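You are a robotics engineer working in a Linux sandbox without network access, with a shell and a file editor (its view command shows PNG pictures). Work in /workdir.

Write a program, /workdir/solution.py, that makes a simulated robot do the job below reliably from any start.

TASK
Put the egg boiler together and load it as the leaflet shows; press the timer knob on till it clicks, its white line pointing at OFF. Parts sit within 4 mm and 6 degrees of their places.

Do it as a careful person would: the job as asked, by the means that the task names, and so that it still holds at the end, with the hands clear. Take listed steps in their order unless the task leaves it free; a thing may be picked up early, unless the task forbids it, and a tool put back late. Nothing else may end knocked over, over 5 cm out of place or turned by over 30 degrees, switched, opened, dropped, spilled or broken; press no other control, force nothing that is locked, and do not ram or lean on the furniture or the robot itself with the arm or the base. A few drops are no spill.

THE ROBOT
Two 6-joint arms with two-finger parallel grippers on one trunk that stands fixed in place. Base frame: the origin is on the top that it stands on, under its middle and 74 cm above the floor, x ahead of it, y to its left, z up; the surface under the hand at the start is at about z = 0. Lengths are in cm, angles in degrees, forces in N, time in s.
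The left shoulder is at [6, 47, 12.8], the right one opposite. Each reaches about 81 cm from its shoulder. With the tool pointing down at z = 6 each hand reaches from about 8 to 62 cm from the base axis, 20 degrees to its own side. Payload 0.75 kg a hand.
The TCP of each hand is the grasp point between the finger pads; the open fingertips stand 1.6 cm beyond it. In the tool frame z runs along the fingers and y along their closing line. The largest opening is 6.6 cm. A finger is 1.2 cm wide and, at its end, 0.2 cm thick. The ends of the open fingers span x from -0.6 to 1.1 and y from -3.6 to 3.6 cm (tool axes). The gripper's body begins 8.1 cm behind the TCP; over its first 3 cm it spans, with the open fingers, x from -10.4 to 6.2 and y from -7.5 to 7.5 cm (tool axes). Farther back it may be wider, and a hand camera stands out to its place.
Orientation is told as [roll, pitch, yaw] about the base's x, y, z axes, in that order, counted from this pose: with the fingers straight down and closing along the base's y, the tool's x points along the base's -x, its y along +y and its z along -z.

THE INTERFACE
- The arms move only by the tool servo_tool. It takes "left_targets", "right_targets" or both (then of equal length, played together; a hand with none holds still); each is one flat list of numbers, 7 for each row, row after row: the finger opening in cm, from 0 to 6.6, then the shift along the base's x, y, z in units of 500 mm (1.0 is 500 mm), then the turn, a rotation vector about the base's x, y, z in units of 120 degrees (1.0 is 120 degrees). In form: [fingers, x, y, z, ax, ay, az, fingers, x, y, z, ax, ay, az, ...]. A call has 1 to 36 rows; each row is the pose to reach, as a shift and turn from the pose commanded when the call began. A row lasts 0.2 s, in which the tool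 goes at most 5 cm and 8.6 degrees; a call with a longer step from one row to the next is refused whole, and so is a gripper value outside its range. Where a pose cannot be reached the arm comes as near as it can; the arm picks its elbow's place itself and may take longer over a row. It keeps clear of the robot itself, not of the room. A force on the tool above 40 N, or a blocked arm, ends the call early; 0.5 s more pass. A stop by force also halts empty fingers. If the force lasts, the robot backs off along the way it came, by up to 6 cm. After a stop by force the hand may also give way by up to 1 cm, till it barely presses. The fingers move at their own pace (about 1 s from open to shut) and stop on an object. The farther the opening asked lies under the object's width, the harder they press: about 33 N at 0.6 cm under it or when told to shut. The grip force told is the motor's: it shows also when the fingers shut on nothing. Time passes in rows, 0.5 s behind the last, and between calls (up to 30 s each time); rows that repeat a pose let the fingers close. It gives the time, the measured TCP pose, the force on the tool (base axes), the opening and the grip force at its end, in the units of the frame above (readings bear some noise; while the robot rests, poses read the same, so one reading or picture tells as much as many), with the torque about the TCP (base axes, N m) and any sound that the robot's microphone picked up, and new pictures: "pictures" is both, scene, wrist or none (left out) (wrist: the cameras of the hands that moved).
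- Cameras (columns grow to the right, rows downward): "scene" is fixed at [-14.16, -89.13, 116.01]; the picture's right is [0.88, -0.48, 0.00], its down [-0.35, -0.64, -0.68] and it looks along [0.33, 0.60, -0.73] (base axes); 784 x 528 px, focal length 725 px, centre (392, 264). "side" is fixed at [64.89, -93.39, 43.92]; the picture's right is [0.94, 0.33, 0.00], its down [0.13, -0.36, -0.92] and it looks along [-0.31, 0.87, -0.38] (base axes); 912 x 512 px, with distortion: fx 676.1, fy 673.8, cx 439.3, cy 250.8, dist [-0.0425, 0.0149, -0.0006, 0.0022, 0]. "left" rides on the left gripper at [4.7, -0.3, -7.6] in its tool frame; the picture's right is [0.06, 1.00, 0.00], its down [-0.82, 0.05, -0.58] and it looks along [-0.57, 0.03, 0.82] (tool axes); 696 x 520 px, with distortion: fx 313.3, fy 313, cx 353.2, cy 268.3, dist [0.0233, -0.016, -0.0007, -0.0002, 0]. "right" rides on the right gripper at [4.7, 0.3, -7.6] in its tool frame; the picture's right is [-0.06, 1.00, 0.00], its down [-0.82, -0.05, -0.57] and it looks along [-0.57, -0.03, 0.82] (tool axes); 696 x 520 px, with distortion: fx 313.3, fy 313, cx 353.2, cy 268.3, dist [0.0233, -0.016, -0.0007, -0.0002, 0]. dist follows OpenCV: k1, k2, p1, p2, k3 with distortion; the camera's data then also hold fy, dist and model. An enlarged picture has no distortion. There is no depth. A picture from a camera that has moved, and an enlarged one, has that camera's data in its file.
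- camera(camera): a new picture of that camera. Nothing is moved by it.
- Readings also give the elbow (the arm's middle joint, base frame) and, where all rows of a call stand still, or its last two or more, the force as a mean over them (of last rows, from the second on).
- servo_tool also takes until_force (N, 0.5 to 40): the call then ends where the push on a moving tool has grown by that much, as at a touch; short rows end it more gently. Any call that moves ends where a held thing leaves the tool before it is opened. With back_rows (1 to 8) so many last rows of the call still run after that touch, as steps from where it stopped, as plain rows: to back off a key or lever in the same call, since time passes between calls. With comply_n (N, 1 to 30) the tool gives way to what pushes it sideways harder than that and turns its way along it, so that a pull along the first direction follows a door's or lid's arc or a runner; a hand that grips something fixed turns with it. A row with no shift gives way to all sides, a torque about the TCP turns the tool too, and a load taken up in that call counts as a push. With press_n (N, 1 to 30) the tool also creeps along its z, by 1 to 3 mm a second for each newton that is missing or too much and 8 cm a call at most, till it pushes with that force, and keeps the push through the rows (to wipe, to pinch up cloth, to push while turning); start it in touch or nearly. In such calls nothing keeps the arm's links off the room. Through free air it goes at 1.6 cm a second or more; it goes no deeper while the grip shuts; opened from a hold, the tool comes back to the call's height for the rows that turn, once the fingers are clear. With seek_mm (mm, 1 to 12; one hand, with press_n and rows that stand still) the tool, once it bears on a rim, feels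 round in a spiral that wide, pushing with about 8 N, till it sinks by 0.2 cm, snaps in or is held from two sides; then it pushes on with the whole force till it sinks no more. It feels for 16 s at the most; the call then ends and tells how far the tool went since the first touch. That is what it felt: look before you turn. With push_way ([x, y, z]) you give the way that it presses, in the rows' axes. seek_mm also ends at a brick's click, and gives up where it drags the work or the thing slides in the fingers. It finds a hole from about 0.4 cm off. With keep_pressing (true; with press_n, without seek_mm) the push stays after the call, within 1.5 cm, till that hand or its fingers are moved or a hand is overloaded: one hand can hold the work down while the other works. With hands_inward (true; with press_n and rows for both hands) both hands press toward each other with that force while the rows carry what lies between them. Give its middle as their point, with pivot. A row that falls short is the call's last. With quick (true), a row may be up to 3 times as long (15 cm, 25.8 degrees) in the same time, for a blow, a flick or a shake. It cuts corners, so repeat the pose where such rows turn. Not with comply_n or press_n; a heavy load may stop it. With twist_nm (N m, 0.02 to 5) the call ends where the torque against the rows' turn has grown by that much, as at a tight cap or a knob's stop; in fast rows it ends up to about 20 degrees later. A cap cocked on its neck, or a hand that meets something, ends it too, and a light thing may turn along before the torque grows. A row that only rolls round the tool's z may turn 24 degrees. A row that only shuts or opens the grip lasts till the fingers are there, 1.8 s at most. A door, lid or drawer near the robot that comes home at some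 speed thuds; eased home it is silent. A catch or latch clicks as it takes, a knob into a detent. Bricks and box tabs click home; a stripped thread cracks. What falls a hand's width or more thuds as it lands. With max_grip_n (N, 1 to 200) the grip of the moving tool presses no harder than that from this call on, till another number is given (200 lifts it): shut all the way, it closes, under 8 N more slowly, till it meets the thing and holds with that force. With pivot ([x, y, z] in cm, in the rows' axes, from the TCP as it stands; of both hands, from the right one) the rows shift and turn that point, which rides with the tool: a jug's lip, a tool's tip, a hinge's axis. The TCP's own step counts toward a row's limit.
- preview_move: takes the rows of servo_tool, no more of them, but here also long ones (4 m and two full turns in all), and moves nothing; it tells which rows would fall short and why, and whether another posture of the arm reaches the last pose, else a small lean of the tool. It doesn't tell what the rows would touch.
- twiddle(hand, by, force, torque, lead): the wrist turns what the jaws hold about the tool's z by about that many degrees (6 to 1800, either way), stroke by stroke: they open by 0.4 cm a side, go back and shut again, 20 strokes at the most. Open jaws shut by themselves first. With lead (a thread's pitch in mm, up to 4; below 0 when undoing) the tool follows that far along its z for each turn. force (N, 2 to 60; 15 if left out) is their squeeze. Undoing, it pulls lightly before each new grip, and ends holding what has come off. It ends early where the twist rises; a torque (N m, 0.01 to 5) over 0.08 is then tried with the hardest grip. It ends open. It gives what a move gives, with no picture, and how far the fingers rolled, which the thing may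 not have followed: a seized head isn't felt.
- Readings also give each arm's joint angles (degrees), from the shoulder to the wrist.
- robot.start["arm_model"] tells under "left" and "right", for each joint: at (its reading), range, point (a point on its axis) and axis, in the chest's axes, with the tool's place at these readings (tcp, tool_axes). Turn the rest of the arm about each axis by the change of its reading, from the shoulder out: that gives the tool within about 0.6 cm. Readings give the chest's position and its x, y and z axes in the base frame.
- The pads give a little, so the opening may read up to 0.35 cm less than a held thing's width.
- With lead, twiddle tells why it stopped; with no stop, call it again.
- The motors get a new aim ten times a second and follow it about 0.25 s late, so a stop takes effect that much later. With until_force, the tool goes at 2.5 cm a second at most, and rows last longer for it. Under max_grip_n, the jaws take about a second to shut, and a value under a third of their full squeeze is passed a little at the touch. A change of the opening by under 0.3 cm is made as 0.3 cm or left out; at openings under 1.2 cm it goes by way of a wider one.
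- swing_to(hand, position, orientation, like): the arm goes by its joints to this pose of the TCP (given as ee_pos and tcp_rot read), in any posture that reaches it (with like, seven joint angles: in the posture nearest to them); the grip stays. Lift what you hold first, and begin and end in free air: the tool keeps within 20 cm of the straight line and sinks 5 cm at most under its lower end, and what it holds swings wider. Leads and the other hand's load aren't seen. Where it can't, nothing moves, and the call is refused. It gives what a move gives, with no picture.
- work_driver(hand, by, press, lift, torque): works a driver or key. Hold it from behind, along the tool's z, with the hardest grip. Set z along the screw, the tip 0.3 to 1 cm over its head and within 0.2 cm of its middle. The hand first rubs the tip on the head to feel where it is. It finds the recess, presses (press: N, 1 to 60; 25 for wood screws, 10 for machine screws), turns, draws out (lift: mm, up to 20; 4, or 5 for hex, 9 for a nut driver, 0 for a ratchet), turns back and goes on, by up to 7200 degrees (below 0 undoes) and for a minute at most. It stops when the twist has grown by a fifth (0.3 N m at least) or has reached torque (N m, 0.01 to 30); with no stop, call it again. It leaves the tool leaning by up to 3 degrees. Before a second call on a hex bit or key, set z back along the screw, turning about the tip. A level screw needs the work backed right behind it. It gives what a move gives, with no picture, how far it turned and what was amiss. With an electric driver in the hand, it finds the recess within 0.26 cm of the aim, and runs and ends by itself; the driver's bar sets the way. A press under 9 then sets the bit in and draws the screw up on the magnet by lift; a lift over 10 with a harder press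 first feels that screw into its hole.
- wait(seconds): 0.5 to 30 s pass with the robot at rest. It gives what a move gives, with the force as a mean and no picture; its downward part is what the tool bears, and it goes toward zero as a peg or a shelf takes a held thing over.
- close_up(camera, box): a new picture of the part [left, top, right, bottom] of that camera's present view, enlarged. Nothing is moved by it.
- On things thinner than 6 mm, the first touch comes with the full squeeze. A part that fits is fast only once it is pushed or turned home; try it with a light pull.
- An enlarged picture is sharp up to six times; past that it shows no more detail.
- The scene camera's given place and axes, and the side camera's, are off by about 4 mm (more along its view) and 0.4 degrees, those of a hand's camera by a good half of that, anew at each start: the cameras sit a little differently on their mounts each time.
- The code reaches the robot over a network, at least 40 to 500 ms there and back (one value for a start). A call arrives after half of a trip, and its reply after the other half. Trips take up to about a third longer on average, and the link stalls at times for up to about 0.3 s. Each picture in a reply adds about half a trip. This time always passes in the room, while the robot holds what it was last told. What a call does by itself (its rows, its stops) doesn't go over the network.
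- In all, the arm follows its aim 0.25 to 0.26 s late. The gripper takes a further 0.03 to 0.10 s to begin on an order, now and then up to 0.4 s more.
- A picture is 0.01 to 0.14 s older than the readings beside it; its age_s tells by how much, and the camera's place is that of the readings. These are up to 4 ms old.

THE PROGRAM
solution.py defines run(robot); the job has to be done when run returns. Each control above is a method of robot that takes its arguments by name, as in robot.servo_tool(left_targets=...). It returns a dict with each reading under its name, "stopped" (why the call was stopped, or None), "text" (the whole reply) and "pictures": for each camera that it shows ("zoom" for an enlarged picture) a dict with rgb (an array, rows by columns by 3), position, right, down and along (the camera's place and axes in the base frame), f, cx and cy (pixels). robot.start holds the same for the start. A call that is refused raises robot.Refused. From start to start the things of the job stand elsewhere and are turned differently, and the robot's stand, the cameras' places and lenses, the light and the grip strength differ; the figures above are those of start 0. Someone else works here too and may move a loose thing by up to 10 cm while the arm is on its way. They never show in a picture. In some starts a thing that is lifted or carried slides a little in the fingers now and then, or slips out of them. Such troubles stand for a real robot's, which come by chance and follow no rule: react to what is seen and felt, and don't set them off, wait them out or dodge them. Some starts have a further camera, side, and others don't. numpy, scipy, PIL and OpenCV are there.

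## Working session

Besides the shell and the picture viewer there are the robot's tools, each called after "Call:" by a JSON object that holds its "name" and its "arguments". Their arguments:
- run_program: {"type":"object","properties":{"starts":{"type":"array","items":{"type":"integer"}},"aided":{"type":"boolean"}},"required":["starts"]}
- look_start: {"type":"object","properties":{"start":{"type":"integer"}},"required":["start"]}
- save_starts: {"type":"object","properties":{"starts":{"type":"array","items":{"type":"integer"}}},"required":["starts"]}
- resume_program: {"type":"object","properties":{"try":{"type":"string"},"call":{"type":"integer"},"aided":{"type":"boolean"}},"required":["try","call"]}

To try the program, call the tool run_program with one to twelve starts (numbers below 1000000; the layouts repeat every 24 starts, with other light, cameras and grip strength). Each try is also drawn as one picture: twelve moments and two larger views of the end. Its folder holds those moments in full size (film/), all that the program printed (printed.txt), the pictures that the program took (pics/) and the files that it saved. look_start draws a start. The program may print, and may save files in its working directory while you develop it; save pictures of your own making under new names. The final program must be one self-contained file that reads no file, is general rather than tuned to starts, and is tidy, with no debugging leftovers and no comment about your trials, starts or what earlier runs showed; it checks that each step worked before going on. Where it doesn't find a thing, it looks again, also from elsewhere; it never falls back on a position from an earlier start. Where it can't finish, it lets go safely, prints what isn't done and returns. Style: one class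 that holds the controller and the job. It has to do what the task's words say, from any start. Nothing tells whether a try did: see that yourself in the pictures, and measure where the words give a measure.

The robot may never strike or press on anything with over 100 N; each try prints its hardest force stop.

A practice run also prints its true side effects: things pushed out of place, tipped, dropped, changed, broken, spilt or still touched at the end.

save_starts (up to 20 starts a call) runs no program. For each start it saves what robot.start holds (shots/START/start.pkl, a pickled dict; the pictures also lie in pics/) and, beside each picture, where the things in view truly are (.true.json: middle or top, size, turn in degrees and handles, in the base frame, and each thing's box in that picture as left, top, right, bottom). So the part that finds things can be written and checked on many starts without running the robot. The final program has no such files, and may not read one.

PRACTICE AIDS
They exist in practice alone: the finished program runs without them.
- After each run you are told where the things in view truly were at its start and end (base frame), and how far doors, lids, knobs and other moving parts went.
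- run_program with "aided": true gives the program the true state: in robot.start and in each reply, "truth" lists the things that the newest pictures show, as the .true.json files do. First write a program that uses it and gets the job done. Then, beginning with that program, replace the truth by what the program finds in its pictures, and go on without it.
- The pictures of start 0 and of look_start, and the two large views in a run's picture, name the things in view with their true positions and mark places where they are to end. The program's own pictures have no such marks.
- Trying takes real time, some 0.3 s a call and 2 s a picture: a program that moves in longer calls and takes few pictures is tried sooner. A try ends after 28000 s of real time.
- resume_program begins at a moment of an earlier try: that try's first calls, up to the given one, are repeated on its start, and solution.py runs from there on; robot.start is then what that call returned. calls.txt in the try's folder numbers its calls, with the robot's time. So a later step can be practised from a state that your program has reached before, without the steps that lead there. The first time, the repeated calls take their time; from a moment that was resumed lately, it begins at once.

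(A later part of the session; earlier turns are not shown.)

Call:
{"name": "run_program", "arguments": {"starts": [108,109,110,111,112,113,114,115,116,117,118,119], "aided": true}}

```text
start 108: the program ran to its end; ended at 933 s after 602 calls; force stops 0; side effects: none; picture: runs/031_start108/film.png
truly, at the start (base frame, cm): egg boiler base middle [35.1, -0.1, 3.9], turned -86.0 degrees; water dish middle [27.2, -36.9, 1.6], turned 22.0 degrees; red egg rack middle [29.5, 19.2, 3.4], turned -90.0 degrees; white egg middle [19.6, 37.0, 2.9], turned 175.0 degrees; white egg middle [32.1, 40.1, 4.3], turned -90.0 degrees; white egg middle [21.5, 30.5, 3.7], turned -92.0 degrees; white egg middle [32.1, 33.3, 4.3], turned -90.0 degrees; steam ring middle [53.5, 38.8, 4.0], turned 51.0 degrees; white cup rack middle [28.3, -20.4, 3.1], turned -90.0 degrees; poaching cup middle [41.8, 16.6, 2.2], turned -119.0 degrees; poaching cup middle [50.2, 15.3, 2.2], turned -90.0 degrees; boiler lid middle [52.4, -40.8, 4.8], turned -129.0 degrees; timer knob middle [51.3, -17.3, 1.7], turned -57.0 degrees; red napkin middle [30.8, -57.2, 2.1], its own corners [[31.3, -55.2, 0.1], [40.4, -59.6, 0.2], [37.1, -49.0, 0.1], [20.7, -53.4, 0.1]], 33% lying open; green drying board middle [36.6, -28.5, 0.4], turned -90.0 degrees; green drying board middle [37.7, 27.7, 1.2], turned -90.0 degrees
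truly, at the end (base frame, cm): egg boiler base middle [35.1, -0.1, 3.9], turned -86.0 degrees; water dish middle [37.6, 0.1, 4.8], turned 85.0 degrees; red egg rack middle [37.7, 0.0, 9.6], turned -175.0 degrees; white egg middle [40.5, 3.3, 9.2], turned -86.0 degrees; white egg middle [34.3, 2.8, 9.2], turned -120.0 degrees; white egg middle [41.0, -2.8, 9.1], turned 5.0 degrees; white egg middle [34.8, -3.4, 9.2], turned 110.0 degrees; steam ring middle [37.6, 0.1, 10.4], turned 32.0 degrees; white cup rack middle [37.6, 0.1, 15.3], turned -86.0 degrees; poaching cup middle [37.8, -4.0, 13.6], turned -155.0 degrees; poaching cup middle [37.3, 4.1, 13.6], turned -117.0 degrees; boiler lid middle [37.7, 0.1, 17.2], turned -74.0 degrees; timer knob middle [26.8, -0.7, 3.9], turned -86.0 degrees; red napkin middle [30.8, -57.2, 2.1], its own corners [[31.3, -55.2, 0.1], [40.4, -59.6, 0.2], [37.1, -49.0, 0.1], [20.7, -53.4, 0.1]], 33% lying open; green drying board middle [36.6, -28.5, 0.4], turned -90.0 degrees; green drying board middle [37.6, 27.6, 1.2], turned -90.0 degrees
.2 ] tilt 0 yaw 12.0
[601 z247] travel left [26.01 42.99 27.79] q [-12. -19.  97.   0. 101.   2.] miss [ 0.28  0.02 -0.44] 4.3s cpu 0.0
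[602 z247] travel right [ 26.01 -43.01  27.79] q [ 11. -19.  96.   2. 101.   0.] miss [ 0.36  0.05 -0.63] 3.4s cpu 0.0
The egg boiler is put together and loaded.
offsets {'left': array([ 0.18,  0.32, -0.56, -0.4 , -0.03, -2.41]), 'right': array([ 0.64,  0.22, -0.47, -1.98, -0.25, -0.86])}
real 1508 s {'servo_tool': 897, 'close_up': 242, 'wait': 4, 'camera': 2}

start 109: the program ran to its end; ended at 317 s after 183 calls; force stops 0; side effects: none; picture: runs/031_start109/film.png
truly, at the start (base frame, cm): egg boiler base middle [37.3, 0.7, 3.9], turned -92.0 degrees; water dish middle [26.8, -35.1, 1.6], turned 8.0 degrees; red egg rack middle [29.3, 19.5, 3.4], turned -90.0 degrees; white egg middle [25.1, 40.4, 4.3], turned -90.0 degrees; white egg middle [29.6, 49.5, 2.3], turned -6.0 degrees; white egg middle [16.2, 33.1, 2.9], turned 165.0 degrees; white egg middle [31.9, 33.6, 4.3], turned -90.0 degrees; steam ring middle [54.8, 36.4, 4.1], turned -1.0 degrees; white cup rack middle [26.6, -18.3, 3.1], turned -90.0 degrees; poaching cup middle [41.6, 17.8, 2.2], turned 111.0 degrees; poaching cup middle [50.0, 15.5, 2.2], turned -90.0 degrees; boiler lid middle [50.5, -38.6, 4.8], turned 84.0 degrees; timer knob middle [37.1, -13.4, 1.7], turned 15.0 degrees; green drying board middle [37.5, 28.0, 1.2], turned -90.0 degrees; green drying board middle [34.8, -26.5, 0.4], turned -90.0 degrees; egg boiler leaflet middle [66.8, 0.7, 13.3], turned -89.0 degrees
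truly, at the end (base frame, cm): egg boiler base middle [37.3, 0.7, 3.9], turned -92.0 degrees; water dish middle [39.6, 0.4, 5.0], turned 96.0 degrees; red egg rack middle [29.3, 19.5, 3.4], turned -90.0 degrees; white egg middle [25.1, 40.4, 4.3], turned -90.0 degrees; white egg middle [29.6, 49.5, 2.3], turned -6.0 degrees; white egg middle [16.2, 33.1, 2.9], turned 165.0 degrees; white egg middle [31.9, 33.6, 4.3], turned -90.0 degrees; steam ring middle [54.8, 36.4, 4.1], turned -1.0 degrees; white cup rack middle [26.6, -18.3, 3.1], turned -90.0 degrees; poaching cup middle [41.6, 17.8, 2.2], turned 111.0 degrees; poaching cup middle [50.0, 15.5, 2.2], turned -90.0 degrees; boiler lid middle [50.5, -38.6, 4.8], turned 84.0 degrees; timer knob middle [29.0, 0.9, 3.9], turned -92.0 degrees; red napkin middle [30.8, -57.2, 2.1], its own corners [[31.3, -55.2, 0.1], [40.4, -59.6, 0.2], [37.1, -49.0, 0.1], [20.7, -53.4, 0.1]], 33% lying open; green drying board middle [37.5, 28.0, 1.2], turned -90.0 degrees; green drying board middle [34.8, -26.5, 0.4], turned -90.0 degrees
.
[182 z86] travel left [26.01 42.99 27.79] q [-12. -18.  97.  -1.  99.   3.] miss [0.62 0.2  0.02] 8.6s cpu 0.0
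[183 z86] travel right [ 26.01 -43.01  27.79] q [ 13. -18.  95.  -3. 100.   3.] miss [ 0.41 -0.1  -0.75] 4.0s cpu 0.0
Not in place: dish, egg rack, egg 1, egg 2, egg 3, egg 4, ring, cup rack, cup 1, cup 2, lid.
offsets {'left': array([-0.2 , -0.55,  0.49,  0.93,  2.41, -3.53]), 'right': array([-1.1 , -0.48,  0.45,  2.94,  2.01, -3.08])}
real 558 s {'servo_tool': 208, 'close_up': 96}

start 110: the program ran to its end; ended at 1687 s after 816 calls; force stops 0; side effects: none; picture: runs/031_start110/film.png
truly, at the start (base frame, cm): egg boiler base middle [35.7, 1.3, 3.9], turned -92.0 degrees; water dish middle [26.6, -39.3, 1.6], turned 148.0 degrees; red egg rack middle [29.3, 19.5, 3.4], turned -90.0 degrees; white egg middle [25.1, 40.4, 4.3], turned -90.0 degrees; white egg middle [31.9, 40.4, 4.3], turned -90.0 degrees; white egg middle [18.2, 21.1, 2.9], turned 5.0 degrees; white egg middle [31.9, 33.6, 4.3], turned -90.0 degrees; steam ring middle [44.8, 45.9, 4.1], turned 95.0 degrees; white cup rack middle [29.3, -19.8, 3.1], turned -90.0 degrees; poaching cup middle [43.5, 21.0, 2.2], turned -90.0 degrees; poaching cup middle [50.0, 15.5, 2.2], turned -90.0 degrees; boiler lid middle [45.0, -35.5, 5.0], turned -90.0 degrees; timer knob middle [48.4, -17.7, 1.7], turned -75.0 degrees; green drying board middle [37.5, 28.0, 1.2], turned -90.0 degrees; green drying board middle [37.5, -28.0, 0.4], turned -90.0 degrees; egg boiler leaflet middle [66.9, -2.2, 13.3], turned -91.0 degrees
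truly, at the end (base frame, cm): egg boiler base middle [35.7, 1.3, 3.9], turned -92.0 degrees; water dish middle [38.3, 1.2, 4.8], turned -115.0 degrees; red egg rack middle [38.3, 1.1, 9.6], turned -92.0 degrees; white egg middle [35.2, 4.3, 9.2], turned -112.0 degrees; white egg middle [41.4, 4.1, 9.1], turned 178.0 degrees; white egg middle [41.3, -2.1, 9.2], turned -56.0 degrees; white egg middle [35.1, -1.9, 9.1], turned 118.0 degrees; steam ring middle [38.3, 1.3, 10.4], turned 32.0 degrees; white cup rack middle [38.4, 1.3, 15.3], turned -93.0 degrees; poaching cup middle [38.5, 5.4, 13.6], turned -84.0 degrees; poaching cup middle [38.3, -2.7, 13.6], turned -131.0 degrees; boiler lid middle [43.9, -24.6, 5.0], turned 87.0 degrees; timer knob middle [27.5, 1.6, 3.9], turned -92.0 degrees; red napkin middle [30.8, -57.1, 2.1], its own corners [[31.3, -55.2, 0.1], [40.4, -59.5, 0.2], [37.2, -49.0, 0.1], [20.7, -53.4, 0.1]], 33% lying open; green drying board middle [37.5, 28.0, 1.2], turned -90.0 degrees; green drying board middle [37.5, -28.0, 0.4], turned -90.0 degrees
0.19, 0.26] 
[816 z356] travel right [ 26.   -43.    27.81] q [ 12. -19.  97.  -1. 101.   2.] miss [ 0.3   0.02 -0.45] 7.1s cpu 0.0
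[816 z356] MISSING cup rack
Trying again: the cup rack is nowhere to be seen.
Stopping: the cup rack could not be seated.
Not in place: cup rack, cup 1, cup 2, lid.
offsets {'left': array([-1.84,  0.41, -0.36,  5.06, -1.7 ,  1.5 ]), 'right': array([-0.31,  0.16, -0.78,  0.56, -0.28, -1.07])}
real 1971 s {'servo_tool': 1151, 'close_up': 430, 'wait': 5, 'camera': 3}

start 111: the program ran to its end; ended at 321 s after 193 calls; force stops 0; side effects: none; picture: runs/031_start111/film.png
truly, at the start (base frame, cm): egg boiler base middle [36.4, -0.3, 3.9], turned -92.0 degrees; water dish middle [26.1, -37.6, 1.6], turned -33.0 degrees; red egg rack middle [28.6, 20.3, 3.4], turned -92.0 degrees; white egg middle [15.8, 36.4, 2.9], turned -93.0 degrees; white egg middle [25.3, 45.5, 3.7], turned 3.0 degrees; white egg middle [15.4, 21.7, 2.9], turned 129.0 degrees; white egg middle [31.8, 34.3, 4.3], turned -92.0 degrees; steam ring middle [53.9, 40.8, 3.9], turned 165.0 degrees; white cup rack middle [29.3, -19.8, 3.1], turned -90.0 degrees; poaching cup middle [40.2, 16.1, 2.2], turned 4.0 degrees; poaching cup middle [48.9, 20.5, 2.2], turned 79.0 degrees; boiler lid middle [54.8, -36.1, 4.9], turned -102.0 degrees; timer knob middle [49.0, -12.7, 1.7], turned -40.0 degrees; green drying board middle [37.1, 28.5, 1.2], turned -92.0 degrees; green drying board middle [37.5, -28.0, 0.4], turned -90.0 degrees; egg boiler leaflet middle [66.6, 0.7, 13.3], turned -89.0 degrees
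truly, at the end (base frame, cm): 
01 -43.    27.82] q [ 10. -19.  97.   2. 104.  -2.] miss [ 0.21  0.08 -0.43] 4.4s cpu 0.0
[193 z111] MISSING knob
Trying again: the knob is nowhere to be seen.
Stopping: the knob could not be seated.
Not in place: knob, dish, egg rack, egg 1, egg 2, egg 3, egg 4, ring, cup rack, cup 1, cup 2, lid.
offsets {'left': array([ 0.68,  0.14, -0.37, -0.56, -0.59,  1.91]), 'right': array([ 0.99,  0.23, -0.52, -2.31, -2.8 ,  1.39])}
real 499 s {'servo_tool': 173, 'close_up': 108, 'wait': 1, 'camera': 1}

start 112: the program ran to its end; ended at 315 s after 187 calls; force stops 0; side effects: none; picture: runs/031_start112/film.png
truly, at the start (base frame, cm): egg boiler base middle [36.0, -4.1, 3.9], turned -92.0 degrees; water dish middle [29.7, -41.9, 1.6], turned 106.0 degrees; red egg rack middle [29.3, 14.5, 3.4], turned -90.0 degrees; white egg middle [17.2, 38.6, 2.9], turned -141.0 degrees; white egg middle [26.8, 44.0, 2.3], turned -14.0 degrees; white egg middle [15.5, 18.0, 2.9], turned -47.0 degrees; white egg middle [31.9, 28.6, 4.3], turned -90.0 degrees; steam ring middle [44.0, 33.5, 4.2], turned -89.0 degrees; white cup rack middle [32.7, -26.7, 3.1], turned 87.0 degrees; poaching cup middle [43.5, 16.0, 2.2], turned -90.0 degrees; poaching cup middle [50.0, 10.5, 2.2], turned -90.0 degrees; boiler lid middle [54.0, -40.7, 4.9], turned -130.0 degrees; timer knob middle [52.3, -10.6, 0.9], turned -80.0 degrees; green drying board middle [37.5, 23.0, 1.2], turned -90.0 degrees; green drying board middle [36.3, -33.1, 0.4], turned -89.0 degrees; red napkin middle [30.8, -62.2, 2.1], its own corners [[31.3, -60.2, 0.1], [40.4, -64.6, 0.2], [37.1, -54.0, 0.1], [20.7, -58.4, 0.1]], 33% lying open
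truly, at the end (base frame, cm): egg boiler base middle [36.0, -4.1, 3.9], turned -92.0 degrees; water dish middle [29.7, -41.9, 1.6], turned 106.0 degrees; red egg rack middle [29.3, 14.5, 3.4], turned -90.0 degrees; white egg middle [17.2, 38.6, 2.9], turned -141.0 degrees; white egg middle [26.8, 44.0, 2.3], turned -14.0 degrees; white egg middle [15.5, 18.0, 2.9], turned -47.0 degrees; white egg middle [31.9, 28.6, 4.3], turned -90.0 degrees; steam ring middle [44.0, 33.5, 4.2], turned -89.0 degrees; white cup rack middle [32.7, -26.7, 3.1], turned 87.0 degrees; poaching cup middle [43.5, 16.0, 2.2], turned -90.0 degrees; poaching cup middle [50.0, 10.5, 2.2], turned -90.0 degrees; boiler lid middle [54.0, -40.7, 4.9], turned -130.0 degrees; timer knob middle [38.6, -3.6, 4.9], turned -120.0 degrees; green drying board middle [36.3, -33.1, 0.4], turned -89.0 degrees; red napkin middle [30.8, -62.2, 2.1], its own corners [[31.3, -60.2, 0.1], [40.4, -64.6, 0.2], [37.1, -54.0, 0.1], [20.7, -58.4, 0.1]], 33% lying open; green drying board middle [37.5, 23.0, 1.2], turned -90.0 degrees
   -43.    27.81] q [ 11. -19.  97.   3. 101.  -1.] miss [ 0.37  0.01 -0.37] 5.2s cpu 0.0
[187 z109] MISSING knob
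Trying again: the knob is nowhere to be seen.
Stopping: the knob could not be seated.
Not in place: knob, dish, egg rack, egg 1, egg 2, egg 3, egg 4, ring, cup rack, cup 1, cup 2, lid.
offsets {'left': array([ 0.04,  0.1 , -0.61, -0.37,  0.19, -0.26]), 'right': array([ 0.85,  0.36, -0.46, -3.22,  0.29,  1.17])}
real 495 s {'servo_tool': 166, 'close_up': 108, 'wait': 2, 'camera': 1}

start 113: the program ran to its end; ended at 422 s after 204 calls; force stops 0; side effects: none; picture: runs/031_start113/film.png
truly, at the start (base frame, cm): egg boiler base middle [35.8, -0.2, 3.9], turned 83.0 degrees; water dish middle [27.5, -38.0, 1.6], turned -90.0 degrees; red egg rack middle [29.3, 19.5, 3.4], turned -90.0 degrees; white egg middle [15.1, 35.3, 2.2], turned -82.0 degrees; white egg middle [31.9, 40.4, 4.3], turned -90.0 degrees; white egg middle [17.6, 28.8, 2.9], turned -29.0 degrees; white egg middle [31.9, 33.6, 4.3], turned -90.0 degrees; steam ring middle [48.4, 41.0, 4.1], turned -118.0 degrees; white cup rack middle [29.3, -19.8, 3.1], turned -90.0 degrees; poaching cup middle [40.8, 20.0, 2.2], turned 174.0 degrees; poaching cup middle [50.0, 15.5, 2.2], turned -90.0 degrees; boiler lid middle [50.7, -32.1, 5.0], turned -170.0 degrees; timer knob middle [51.0, -19.4, 1.7], turned -82.0 degrees; green drying board middle [37.5, 28.0, 1.2], turned -90.0 degrees; green drying board middle [37.5, -28.0, 0.4], turned -90.0 degrees; egg boiler leaflet middle [66.6, 1.4, 13.3], turned -89.0 degrees
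truly, at the end (base frame, cm): egg boiler base middle [35.8, -0.2, 3.9], turned 83.0 degrees; water dish middle [27.5, -38.0, 1.6], turned -90.0 degrees; red egg rack middle [29.3, 19.5, 3.4], turned -90.0 degrees; white egg middle [15.1, 35.3, 2.2], turned -82.0 degrees; white egg middle [31.9, 40.4, 4.3], turned -90.0 degrees; white egg middle [17.6, 28.8, 2.9], turned -29.0 degrees; white egg middle [31.9, 33.6, 4.3], turned -90.0 degrees; steam ring middle [48.4, 41.0, 4.1], turned -118.0 degrees; white cup rack middle [29.3, -19.8, 3.1], turned -90.0 degrees; poaching cup middle [40.8, 20.0, 2.2], turned 174.0 degrees; poaching cup middle [50.0, 15.5, 2.2], turned -90.0 degrees; boiler lid middle [50.7, -32.1, 5.0], turned -170.0 degrees; timer knob middle [39.9, -21.3, 1.7], turned -48.0 degrees; red napkin middle [30.8, -57.1, 2.1], its own corners [[31.3, -55.2, 0.1], [40.4, -59.5, 0.2], [37.2, -49.0, 0.1], [20.7, -53.4, 0.1]], 33% lying open; green drying board middle [37.5, -28.0, 0.4], turned -90.0 degrees; green drying board middle [37.5, 28.0, 1.2], turned -90.0 degrees
26.  -43.   27.8] q [ 13. -18.  97.  -2.  98.  -2.] miss [ 0.35 -0.19 -0.39] 4.9s cpu 0.0
[204 z128] MISSING knob
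Trying again: the knob is nowhere to be seen.
Stopping: the knob could not be seated.
Not in place: knob, dish, egg rack, egg 1, egg 2, egg 3, egg 4, ring, cup rack, cup 1, cup 2, lid.
offsets {'left': array([ 0.03, -0.16,  0.04, -0.31,  0.56, -5.55]), 'right': array([-1.06, -0.13, -0.33,  1.85,  2.42,  3.04])}
real 623 s {'servo_tool': 191, 'close_up': 164, 'wait': 2, 'camera': 1}

start 114: the program ran to its end; ended at 835 s after 559 calls; force stops 0; side effects: none; picture: runs/031_start114/film.png
truly, at the start (base frame, cm): egg boiler base middle [37.4, -1.4, 3.9], turned -91.0 degrees; water dish middle [26.5, -38.3, 1.6], turned -91.0 degrees; red egg rack middle [30.8, 19.2, 3.4], turned 178.0 degrees; white egg middle [17.5, 36.9, 2.9], turned -139.0 degrees; white egg middle [31.9, 40.4, 4.3], turned -90.0 degrees; white egg middle [17.2, 25.6, 2.9], turned 124.0 degrees; white egg middle [31.9, 33.6, 4.3], turned -90.0 degrees; steam ring middle [49.2, 44.9, 4.0], turned -89.0 degrees; white cup rack middle [26.9, -20.1, 3.1], turned -180.0 degrees; poaching cup middle [50.0, 21.7, 2.2], turned -23.0 degrees; poaching cup middle [45.4, 13.3, 2.2], turned -19.0 degrees; boiler lid middle [52.4, -32.9, 5.0], turned -11.0 degrees; timer knob middle [40.1, -18.6, 1.7], turned 176.0 degrees; green drying board middle [37.5, 28.0, 1.2], turned -90.0 degrees; green drying board middle [36.7, -28.5, 0.4], turned -91.0 degrees; egg boiler leaflet middle [67.5, 1.0, 13.3], turned -90.0 degrees
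truly, at the end (base frame, cm): egg boiler base middle [37.4, -1.4, 3.9], turned -91.0 degrees; water dish middle [40.0, -1.4, 4.8], turned -4.0 degrees; red egg rack middle [39.9, -1.5, 9.6], turned 179.0 degrees; white egg middle [36.9, 1.7, 9.2], turned 16.0 degrees; white egg middle [43.1, 1.6, 9.1], turned -152.0 degrees; white egg middle [42.9, -4.6, 9.2], turned 40.0 degrees; white egg middle [36.7, -4.5, 9.2], turned 115.0 degrees; steam ring middle [40.0, -1.5, 10.4], turned -131.0 degrees; white cup rack middle [40.0, -1.6, 15.3], turned -91.0 degrees; poaching cup middle [40.0, 2.6, 13.6], turned -43.0 degrees; poaching cup middle [40.0, -5.6, 13.6], turned -14.0 degrees; boiler lid middle [40.0, -1.5, 17.2], turned 66.0 degrees; timer knob middle [29.1, -1.2, 3.9], turned -89.0 degrees; red napkin middle [30.8, -57.2, 2.1], its own corners [[31.3, -55.2, 0.1], [40.4, -59.6, 0.2], [37.1, -49.0, 0.1], [20.7, -53.4, 0.1]], 33% lying open; green drying board middle [36.7, -28.5, 0.4], turned -91.0 degrees; green drying board middle [37.5, 28.0, 1.2], turned -90.0 degrees
2 ] tilt 0 yaw 157.0
[558 z227] travel left [26.   42.97 27.8 ] q [-12. -18.  96.   2. 102.   0.] miss [ 0.3   0.21 -0.56] 4.3s cpu 0.0
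[559 z227] travel right [ 26.   -43.03  27.8 ] q [ 12. -18.  95.  -0.  99.  -2.] miss [ 0.31  0.17 -0.88] 3.4s cpu 0.0
The egg boiler is put together and loaded.
offsets {'left': array([-0.09, -0.43, -0.26, -1.78, -1.4 , -0.77]), 'right': array([-1.14, -0.47,  0.3 ,  0.32,  1.91,  2.61])}
real 1234 s {'servo_tool': 707, 'close_up': 216, 'wait': 5, 'camera': 3}

start 115: the program ran to its end; ended at 1046 s after 594 calls; force stops 0; side effects: none; picture: runs/031_start115/film.png
truly, at the start (base frame, cm): egg boiler base middle [35.3, 0.5, 3.9], turned -93.0 degrees; water dish middle [26.3, -35.5, 1.6], turned 150.0 degrees; red egg rack middle [29.3, 19.5, 3.4], turned -90.0 degrees; white egg middle [19.7, 43.2, 2.7], turned -91.0 degrees; white egg middle [27.3, 49.3, 2.3], turned 176.0 degrees; white egg middle [17.3, 22.3, 2.9], turned 132.0 degrees; white egg middle [31.9, 33.6, 4.3], turned -90.0 degrees; steam ring middle [51.3, 36.8, 4.2], turned -125.0 degrees; white cup rack middle [29.3, -19.8, 3.1], turned -90.0 degrees; poaching cup middle [43.5, 21.0, 2.2], turned -90.0 degrees; poaching cup middle [51.3, 12.8, 2.2], turned 179.0 degrees; boiler lid middle [47.8, -31.3, 5.0], turned 93.0 degrees; timer knob middle [42.8, -12.6, 1.7], turned -80.0 degrees; green drying board middle [37.5, 28.0, 1.2], turned -90.0 degrees; green drying board middle [37.5, -28.0, 0.4], turned -90.0 degrees; egg boiler leaflet middle [65.5, 0.0, 13.3], turned -90.0 degrees
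truly, at the end (base frame, cm): egg boiler base middle [35.3, 0.5, 3.9], turned -93.0 degrees; water dish middle [37.8, 0.3, 4.8], turned -144.0 degrees; red egg rack middle [38.0, 0.4, 9.6], turned -93.0 degrees; white egg middle [35.0, 3.7, 9.2], turned -137.0 degrees; white egg middle [40.9, -2.8, 9.2], turned 71.0 degrees; white egg middle [34.7, -2.5, 9.2], turned -171.0 degrees; white egg middle [41.2, 3.4, 9.2], turned -175.0 degrees; steam ring middle [37.8, 0.3, 10.4], turned 159.0 degrees; white cup rack middle [37.8, 0.3, 15.3], turned -93.0 degrees; poaching cup middle [43.5, 21.0, 2.2], turned -90.0 degrees; poaching cup middle [54.0, 8.1, 2.7], turned 156.0 degrees; boiler lid middle [47.8, -31.3, 5.0], turned 93.0 degrees; timer knob middle [27.1, 0.9, 3.9], turned -92.0 degrees; red napkin middle [30.8, -57.1, 2.1], its own corners [[31.3, -55.2, 0.1], [40.4, -59.5, 0.2], [37.2, -49.0, 0.1], [20.7, -53.4, 0.1]], 33% lying open; green drying board middle [37.5, 28.0, 1.2], turned -90.0 degrees; green drying board middle [37.5, -28.0, 0.4], turned -90.0 degrees
ind right252 cup 2 False [0.48] 
[594 z252] travel right [ 26.   -42.99  27.8 ] q [ 11. -19.  96.   2. 101.   3.] miss [ 0.23  0.06 -0.28] 4.2s cpu 0.0
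[594 z252] MISSING cup 2
Trying again: the cup 2 is nowhere to be seen.
Stopping: the cup 2 could not be seated.
Not in place: cup 1, cup 2, lid.
offsets {'left': array([-0.22,  0.05, -0.23,  0.7 ,  0.07, -1.42]), 'right': array([ 0.63,  0.12,  0.08, -2.1 , -0.29, -2.57])}
real 1394 s {'servo_tool': 779, 'close_up': 227, 'wait': 4, 'camera': 2}

start 116: the program ran to its end; ended at 397 s after 189 calls; force stops 0; side effects: none; picture: runs/031_start116/film.png
truly, at the start (base frame, cm): egg boiler base middle [36.9, -0.5, 3.9], turned -90.0 degrees; water dish middle [24.8, -38.8, 1.6], turned -119.0 degrees; red egg rack middle [29.3, 19.5, 3.4], turned -90.0 degrees; white egg middle [17.9, 37.3, 2.9], turned -142.0 degrees; white egg middle [31.9, 40.4, 4.3], turned -90.0 degrees; white egg middle [18.3, 29.5, 2.9], turned 80.0 degrees; white egg middle [31.9, 33.6, 4.3], turned -90.0 degrees; steam ring middle [43.5, 37.4, 4.2], turned -90.0 degrees; white cup rack middle [31.0, -18.4, 3.1], turned -5.0 degrees; poaching cup middle [43.5, 21.0, 2.2], turned -90.0 degrees; poaching cup middle [50.0, 15.5, 2.2], turned -90.0 degrees; boiler lid middle [50.3, -32.1, 5.0], turned 92.0 degrees; timer knob middle [52.4, -15.3, 1.7], turned -57.0 degrees; red napkin middle [30.8, -57.2, 2.1], its own corners [[31.3, -55.2, 0.1], [40.4, -59.6, 0.2], [37.1, -49.0, 0.1], [20.7, -53.4, 0.1]], 33% lying open; green drying board middle [37.5, 28.0, 1.2], turned -90.0 degrees; green drying board middle [37.5, -28.0, 0.4], turned -90.0 degrees
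truly, at the end (base frame, cm): egg boiler base middle [36.9, -0.5, 3.9], turned -90.0 degrees; water dish middle [24.8, -38.8, 1.6], turned -119.0 degrees; red egg rack middle [29.3, 19.5, 3.4], turned -90.0 degrees; white egg middle [17.9, 37.3, 2.9], turned -142.0 degrees; white egg middle [31.9, 40.4, 4.3], turned -90.0 degrees; white egg middle [18.3, 29.5, 2.9], turned 80.0 degrees; white egg middle [31.9, 33.6, 4.3], turned -90.0 degrees; steam ring middle [43.5, 37.4, 4.2], turned -90.0 degrees; white cup rack middle [31.0, -18.4, 3.1], turned -5.0 degrees; poaching cup middle [43.5, 21.0, 2.2], turned -90.0 degrees; poaching cup middle [50.0, 15.5, 2.2], turned -90.0 degrees; boiler lid middle [50.3, -32.1, 5.0], turned 92.0 degrees; timer knob middle [35.6, 3.5, 5.7], turned 47.0 degrees; red napkin middle [30.8, -57.2, 2.1], its own corners [[31.3, -55.2, 0.1], [40.4, -59.6, 0.2], [37.1, -49.0, 0.1], [20.7, -53.4, 0.1]], 33% lying open; green drying board middle [37.5, 28.0, 1.2], turned -90.0 degrees; green drying board middle [37.5, -28.0, 0.4], turned -90.0 degrees
   -43.    27.78] q [ 10. -18.  96.   3. 101.  -2.] miss [ 0.22  0.08 -0.52] 5.1s cpu 0.0
[189 z112] MISSING knob
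Trying again: the knob is nowhere to be seen.
Stopping: the knob could not be seated.
Not in place: knob, dish, egg rack, egg 1, egg 2, egg 3, egg 4, ring, cup rack, cup 1, cup 2, lid.
offsets {'left': array([ 0.87, -0.01, -0.41, -1.75,  2.31, -1.26]), 'right': array([ 1.03, -0.04,  0.01, -2.76,  0.3 ,  2.02])}
real 533 s {'servo_tool': 186, 'close_up': 136, 'wait': 1, 'camera': 1}

start 117: the program ran to its end; ended at 576 s after 341 calls; force stops 0; side effects: none; picture: runs/031_start117/film.png
truly, at the start (base frame, cm): egg boiler base middle [35.9, 0.1, 3.9], turned -90.0 degrees; water dish middle [26.2, -38.7, 1.6], turned -88.0 degrees; red egg rack middle [29.3, 19.5, 3.4], turned -90.0 degrees; white egg middle [18.3, 35.4, 2.9], turned -83.0 degrees; white egg middle [31.9, 40.4, 4.3], turned -90.0 degrees; white egg middle [25.1, 33.6, 4.3], turned -90.0 degrees; white egg middle [21.3, 48.7, 2.3], turned -16.0 degrees; steam ring middle [49.7, 38.6, 4.2], turned -112.0 degrees; white cup rack middle [27.5, -20.4, 3.1], turned -88.0 degrees; poaching cup middle [43.5, 21.0, 2.2], turned -90.0 degrees; poaching cup middle [50.0, 15.5, 2.2], turned -90.0 degrees; boiler lid middle [52.2, -38.9, 4.8], turned -1.0 degrees; timer knob middle [46.6, -11.8, 1.7], turned 117.0 degrees; red napkin middle [30.8, -57.2, 2.1], its own corners [[31.3, -55.2, 0.1], [40.4, -59.6, 0.2], [37.1, -49.0, 0.1], [20.7, -53.4, 0.1]], 33% lying open; green drying board middle [36.0, -28.4, 0.4], turned -88.0 degrees; green drying board middle [37.5, 28.0, 1.2], turned -90.0 degrees
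truly, at the end (base frame, cm): egg boiler base middle [35.9, 0.1, 3.9], turned -90.0 degrees; water dish middle [38.4, 0.1, 4.8], turned -28.0 degrees; red egg rack middle [33.4, 13.0, 6.9], turned -98.0 degrees; white egg middle [18.3, 35.4, 2.9], turned -83.0 degrees; white egg middle [31.9, 40.4, 4.3], turned -90.0 degrees; white egg middle [25.1, 33.6, 4.3], turned -90.0 degrees; white egg middle [21.3, 48.7, 2.3], turned -16.0 degrees; steam ring middle [49.7, 38.6, 4.2], turned -112.0 degrees; white cup rack middle [27.5, -20.4, 3.1], turned -88.0 degrees; poaching cup middle [43.5, 21.0, 2.2], turned -90.0 degrees; poaching cup middle [50.0, 15.5, 2.2], turned -90.0 degrees; boiler lid middle [52.2, -38.9, 4.8], turned -1.0 degrees; timer knob middle [27.6, 0.1, 3.9], turned -89.0 degrees; red napkin middle [30.8, -57.2, 2.1], its own corners [[31.3, -55.2, 0.1], [40.4, -59.6, 0.2], [37.1, -49.0, 0.1], [20.7, -53.4, 0.1]], 33% lying open; green drying board middle [36.0, -28.4, 0.4], turned -88.0 degrees; green drying board middle [37.5, 28.0, 1.2], turned -90.0 degrees
01 -43.    27.79] q [ 11. -19.  97.   2.  99.  -3.] miss [ 0.19 -0.07 -0.36] 4.6s cpu 0.0
[341 z163] MISSING egg rack
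Trying again: the egg rack is nowhere to be seen.
Stopping: the egg rack could not be seated.
Not in place: egg rack, egg 1, egg 2, egg 3, egg 4, ring, cup rack, cup 1, cup 2, lid.
offsets {'left': array([ 0.18,  0.22, -0.31,  0.31,  2.25,  2.35]), 'right': array([ 0.78,  0.26, -0.85, -1.52,  1.43,  2.79])}
real 807 s {'servo_tool': 374, 'close_up': 164, 'wait': 3, 'camera': 2}

start 118: the program ran to its end; ended at 1028 s after 647 calls; force stops 0; side effects: none; picture: runs/031_start118/film.png
truly, at the start (base frame, cm): egg boiler base middle [36.2, -5.9, 3.9], turned -87.0 degrees; water dish middle [26.3, -39.9, 1.6], turned 88.0 degrees; red egg rack middle [29.3, 14.5, 3.4], turned -90.0 degrees; white egg middle [17.5, 34.2, 2.9], turned 178.0 degrees; white egg middle [23.5, 39.2, 3.7], turned 92.0 degrees; white egg middle [17.5, 9.2, 2.9], turned -136.0 degrees; white egg middle [31.9, 28.6, 4.3], turned -90.0 degrees; steam ring middle [52.8, 32.5, 4.1], turned 3.0 degrees; white cup rack middle [29.3, -24.8, 3.1], turned -90.0 degrees; poaching cup middle [43.5, 16.0, 2.2], turned -90.0 degrees; poaching cup middle [50.0, 10.5, 2.2], turned -90.0 degrees; boiler lid middle [54.9, -42.7, 4.8], turned 49.0 degrees; timer knob middle [40.6, -25.4, 1.7], turned -3.0 degrees; green drying board middle [37.5, 23.0, 1.2], turned -90.0 degrees; egg boiler leaflet middle [66.0, -1.0, 13.3], turned -88.0 degrees; green drying board middle [37.5, -33.0, 0.4], turned -90.0 degrees
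truly, at the end (base frame, cm): egg boiler base middle [36.2, -5.9, 3.9], turned -87.0 degrees; water dish middle [38.8, -5.7, 4.8], turned 126.0 degrees; red egg rack middle [38.8, -5.6, 9.6], turned -87.0 degrees; white egg middle [41.7, -2.4, 9.2], turned -26.0 degrees; white egg middle [35.6, -2.6, 9.1], turned -117.0 degrees; white egg middle [42.0, -8.6, 9.1], turned 153.0 degrees; white egg middle [35.8, -8.9, 9.1], turned 62.0 degrees; steam ring middle [38.8, -5.7, 10.4], turned -16.0 degrees; white cup rack middle [38.8, -5.8, 15.3], turned -87.0 degrees; poaching cup middle [38.6, -1.8, 13.6], turned -107.0 degrees; poaching cup middle [39.1, -9.9, 13.6], turned -133.0 degrees; boiler lid middle [53.3, -26.2, 5.1], turned -5.0 degrees; timer knob middle [28.0, -6.3, 3.9], turned -87.0 degrees; green drying board middle [37.5, -33.0, 0.4], turned -90.0 degrees; red napkin middle [30.8, -62.2, 2.1], its own corners [[31.3, -60.2, 0.1], [40.4, -64.6, 0.2], [37.1, -54.0, 0.1], [20.7, -58.4, 0.1]], 33% lying open; green drying board middle [37.5, 23.0, 1.2], turned -90.0 degrees
z268]   placed: cup 2 in base [-0.28  4.15 11.75] turn [1.38 0.78] misfit 0.67 TRUE [-0.19  4.15 13.6 ] tilt 0 yaw -46.0
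Stopping: the lid could not be seated.
[647 z268] travel right [ 25.99 -43.02  27.79] q [ 12. -18.  96.  -1. 101.  -6.] miss [ 0.12 -0.11 -0.38] 3.8s cpu 0.0
Not in place: lid.
offsets {'left': array([ 0.4 , -0.21,  0.28, -0.38, -0.34,  3.07]), 'right': array([-0.55,  0.04, -0.22,  1.05,  0.14,  7.14])}
real 1419 s {'servo_tool': 780, 'close_up': 234, 'wait': 5, 'camera': 3}

start 119: the program ran to its end; ended at 865 s after 455 calls; force stops 0; side effects: none; picture: runs/031_start119/film.png
truly, at the start (base frame, cm): egg boiler base middle [38.6, 1.2, 3.9], turned 92.0 degrees; water dish middle [27.5, -38.0, 1.6], turned -90.0 degrees; red egg rack middle [29.3, 19.5, 3.4], turned -90.0 degrees; white egg middle [19.0, 37.2, 2.9], turned 107.0 degrees; white egg middle [31.9, 40.4, 4.3], turned -90.0 degrees; white egg middle [15.1, 15.3, 2.9], turned 40.0 degrees; white egg middle [38.8, 29.0, 2.9], turned -88.0 degrees; steam ring middle [56.2, 33.9, 4.0], turned 178.0 degrees; white cup rack middle [26.8, -19.6, 3.1], turned 92.0 degrees; poaching cup middle [43.5, 21.0, 2.2], turned -90.0 degrees; poaching cup middle [50.0, 15.5, 2.2], turned -90.0 degrees; boiler lid middle [54.9, -36.9, 4.9], turned 52.0 degrees; timer knob middle [50.0, -11.8, 1.7], turned 118.0 degrees; green drying board middle [37.5, 28.0, 1.2], turned -90.0 degrees; green drying board middle [37.5, -28.0, 0.4], turned -90.0 degrees; egg boiler leaflet middle [66.5, -1.6, 13.3], turned -88.0 degrees
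truly, at the end (base frame, cm): egg boiler base middle [38.7, 1.1, 3.9], turned 91.0 degrees; water dish middle [36.2, 0.9, 4.8], turned -98.0 degrees; red egg rack middle [36.3, 0.9, 9.6], turned -92.0 degrees; white egg middle [33.3, 4.1, 9.2], turned 94.0 degrees; white egg middle [39.5, 3.9, 9.2], turned -159.0 degrees; white egg middle [33.0, -2.0, 9.2], turned 119.0 degrees; white egg middle [39.3, -2.3, 9.2], turned -44.0 degrees; steam ring middle [48.5, 15.5, 5.2], turned 106.0 degrees; white cup rack middle [26.8, -19.6, 3.1], turned 92.0 degrees; poaching cup middle [43.5, 21.0, 2.2], turned -90.0 degrees; poaching cup middle [50.0, 15.5, 2.2], turned -90.0 degrees; boiler lid middle [54.9, -36.9, 4.9], turned 52.0 degrees; timer knob middle [47.0, 1.2, 3.9], turned 90.0 degrees; red napkin middle [30.8, -57.2, 2.1], its own corners [[31.3, -55.2, 0.1], [40.4, -59.6, 0.2], [37.1, -49.0, 0.1], [20.7, -53.4, 0.1]], 33% lying open; green drying board middle [37.5, 28.0, 1.2], turned -90.0 degrees; green drying board middle [37.5, -28.0, 0.4], turned -90.0 degrees
 -1.41] tilt 6.5/13
[455 z194] travel right [ 25.99 -43.    27.81] q [ 11. -19.  96.  -2. 104.  -4.] miss [ 0.35  0.01 -0.46] 5.1s cpu 0.0
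[455 z194] MISSING ring
Trying again: the ring is nowhere to be seen.
Stopping: the ring could not be seated.
Not in place: ring, cup rack, cup 1, cup 2, lid.
offsets {'left': array([-0.34,  0.12, -0.28,  3.97,  1.74,  0.31]), 'right': array([ 0.08, -0.09, -0.11,  2.33, -2.8 ,  3.2 ])}
real 1243 s {'servo_tool': 639, 'close_up': 199, 'wait': 2, 'camera': 1}
```

```bash
cd /workdir; cp sol_028.py solution.py
for s in 108 109 110 111 112 113 114 115 116 117 118 119; do echo == $s; grep -E "DROP|Trying|Error|Stopping" runs/031_start$s/printed.txt | grep -v "dropped\." | cut -c1-170 | uniq -c | head -12; done
```

```text
== 108
      1 [129 z62] DROP egg rack row 2/12 from [30.3  17.53 13.78] landed ([29.3, 19.0, 3.4], 'tilt', 0) base [37.95 -0.15]
      1 Trying again: the fingers missed the egg 1.
      1 [390 z162] DROP ring row 8/21 from [52.31 24.69 18.38] landed ([53.3, 34.0, 4.2], 'tilt', 0) base [37.9  -0.05]
      1 [564 z230] DROP lid row 10/22 from [ 50.62 -18.09  21.17] landed ([51.7, -26.3, 5.0], 'tilt', 0) base [37.9  -0.08]
== 109
      6 Trying again: no grasp brings the dish to its place.
      1 Stopping: the dish could not be seated.
== 110
      1 [358 z144] DROP cup rack row 14/15 from [38.89  1.35 18.23] landed ([37.7, -2.6, 16.1], 'tilt', 0) base [38.85  1.42]
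      1 [435 z173] DROP cup 1 row 9/18 from [40.79  9.95 19.17] landed ([42.4, 13.9, 2.2], 'tilt', 0) base [38.82  1.37]
      1 [485 z191] DROP lid row 16/19 from [38.19  1.17 24.16] landed ([43.9, -24.6, 5.0], 'tilt', 180) base [38.85  1.37]
      1 Trying again: no grasp brings the lid to its place.
      1 Trying again: the lid is not seen from close by.
      3 Trying again: the cup rack is nowhere to be seen.
      1 Stopping: the cup rack could not be seated.
== 111
      1 [66 z33] DROP knob row 12/16 from [28.81  0.58 10.93] landed ([48.6, -12.5, 4.5], 'tilt', 1) base [39.7  -0.43]
      3 Trying again: the knob is nowhere to be seen.
      1 Stopping: the knob could not be seated.
== 112
      1 [63 z34] DROP knob row 12/16 from [28.11 -4.16 11.14] landed ([38.6, -3.6, 4.9], 'tilt', 180) base [38.6 -4.7]
      3 Trying again: the knob is nowhere to be seen.
      1 Stopping: the knob could not be seated.
== 113
      1 [63 z36] DROP knob row 25/36 from [40.64 -5.54 21.99] landed ([39.9, -21.3, 1.7], 'tilt', 180) base [32.99 -0.48]
      3 Trying again: the knob is nowhere to be seen.
      1 Stopping: the knob could not be seated.
== 114
      1 [108 z51] DROP dish row 3/19 from [ 31.79 -33.51  10.93] landed ([27.9, -37.0, 1.6], 'tilt', 0) base [39.98 -1.93]
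      1 [389 z160] DROP cup rack row 9/19 from [ 31.84 -11.3   19.07] landed ([29.0, -15.6, 3.1], 'tilt', 0) base [40.13 -1.97]
      1 [441 z181] DROP cup 2 row 5/22 from [41.62 11.23 15.41] landed ([40.6, 15.5, 2.2], 'tilt', 0) base [40.16 -2.06]
      1 [517 z210] DROP lid row 2/19 from [ 51.74 -31.86  15.92] landed ([52.2, -32.8, 5.0], 'tilt', 0) base [40.11 -2.06]
== 115
      1 Trying again: the egg 3 is not seen in the fingers.
      1 Trying again: the left arm was stopped: stopped in row 6 (left hand): the held thing left the tool; the commanded pose is now the measured one.
      1 [351 z145] DROP ring row 8/19 from [49.11 17.59 17.55] landed ([52.2, 35.4, 4.2], 'tilt', 0) base [37.92  0.31]
      1 [404 z165] DROP cup rack row 4/14 from [ 30.6  -18.24  18.57] landed ([29.7, -19.3, 3.1], 'tilt', 0) base [37.93  0.32]
      1 [454 z183] DROP cup 2 row 12/25 from [48.65  8.13 24.71] landed ([54.0, 8.1, 2.7], 'tilt', 90) base [37.92  0.29]
      3 Trying again: the cup 2 is nowhere to be seen.
      1 Stopping: the cup 2 could not be seated.
== 116
      1 [63 z35] DROP knob row 9/16 from [33.05 -2.05 14.02] landed ([35.6, 3.5, 5.7], 'tilt', 81) base [39.11 -0.7 ]
      3 Trying again: the knob is nowhere to be seen.
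      1 Stopping: the knob could not be seated.
== 117
      1 [165 z69] DROP dish row 5/20 from [ 35.65 -29.18  12.59] landed ([30.1, -36.0, 1.6], 'tilt', 0) base [38.08  0.36]
      1 [218 z89] DROP egg rack row 8/12 from [37.07  3.18 13.85] landed ([33.4, 13.0, 6.9], 'tilt', 33) base [38.14  0.32]
      3 Trying again: the egg rack is nowhere to be seen.
      1 Stopping: the egg rack could not be seated.
== 118
      1 Trying again: the left arm was stopped: stopped in row 6 (left hand): the held thing left the tool; the commanded pose is now the measured one.
      1 [177 z73] DROP egg rack row 12/14 from [38.97 -5.63 14.25] landed ([38.6, -5.8, 9.6], 'tilt', 0) base [38.97 -5.72]
      1 [382 z148] DROP ring row 5/19 from [53.09 21.92 15.94] landed ([53.4, 30.3, 4.2], 'tilt', 0) base [38.98 -5.75]
      1 Trying again: the left arm was stopped: stopped in row 5 (left hand): the held thing left the tool; the commanded pose is now the measured one.
      1 [480 z188] DROP cup 2 row 3/26 from [50.75  9.53 13.79] landed ([50.1, 10.2, 2.2], 'tilt', 0) base [38.96 -5.77]
      1 [557 z217] DROP lid row 17/21 from [38.22 -6.73 26.67] landed ([53.3, -26.2, 5.1], 'tilt', 144) base [38.97 -5.74]
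      5 Trying again: no grasp brings the lid to its place.
      1 Stopping: the lid could not be seated.
== 119
      1 Trying again: the knob cannot be brought to its place.
      1 [355 z143] DROP ring row 14/21 from [44.65 11.41 19.51] landed ([48.5, 15.5, 5.2], 'tilt', 13) base [36.48  1.72]
      3 Trying again: the ring is nowhere to be seen.
      1 Stopping: the ring could not be seated.
```

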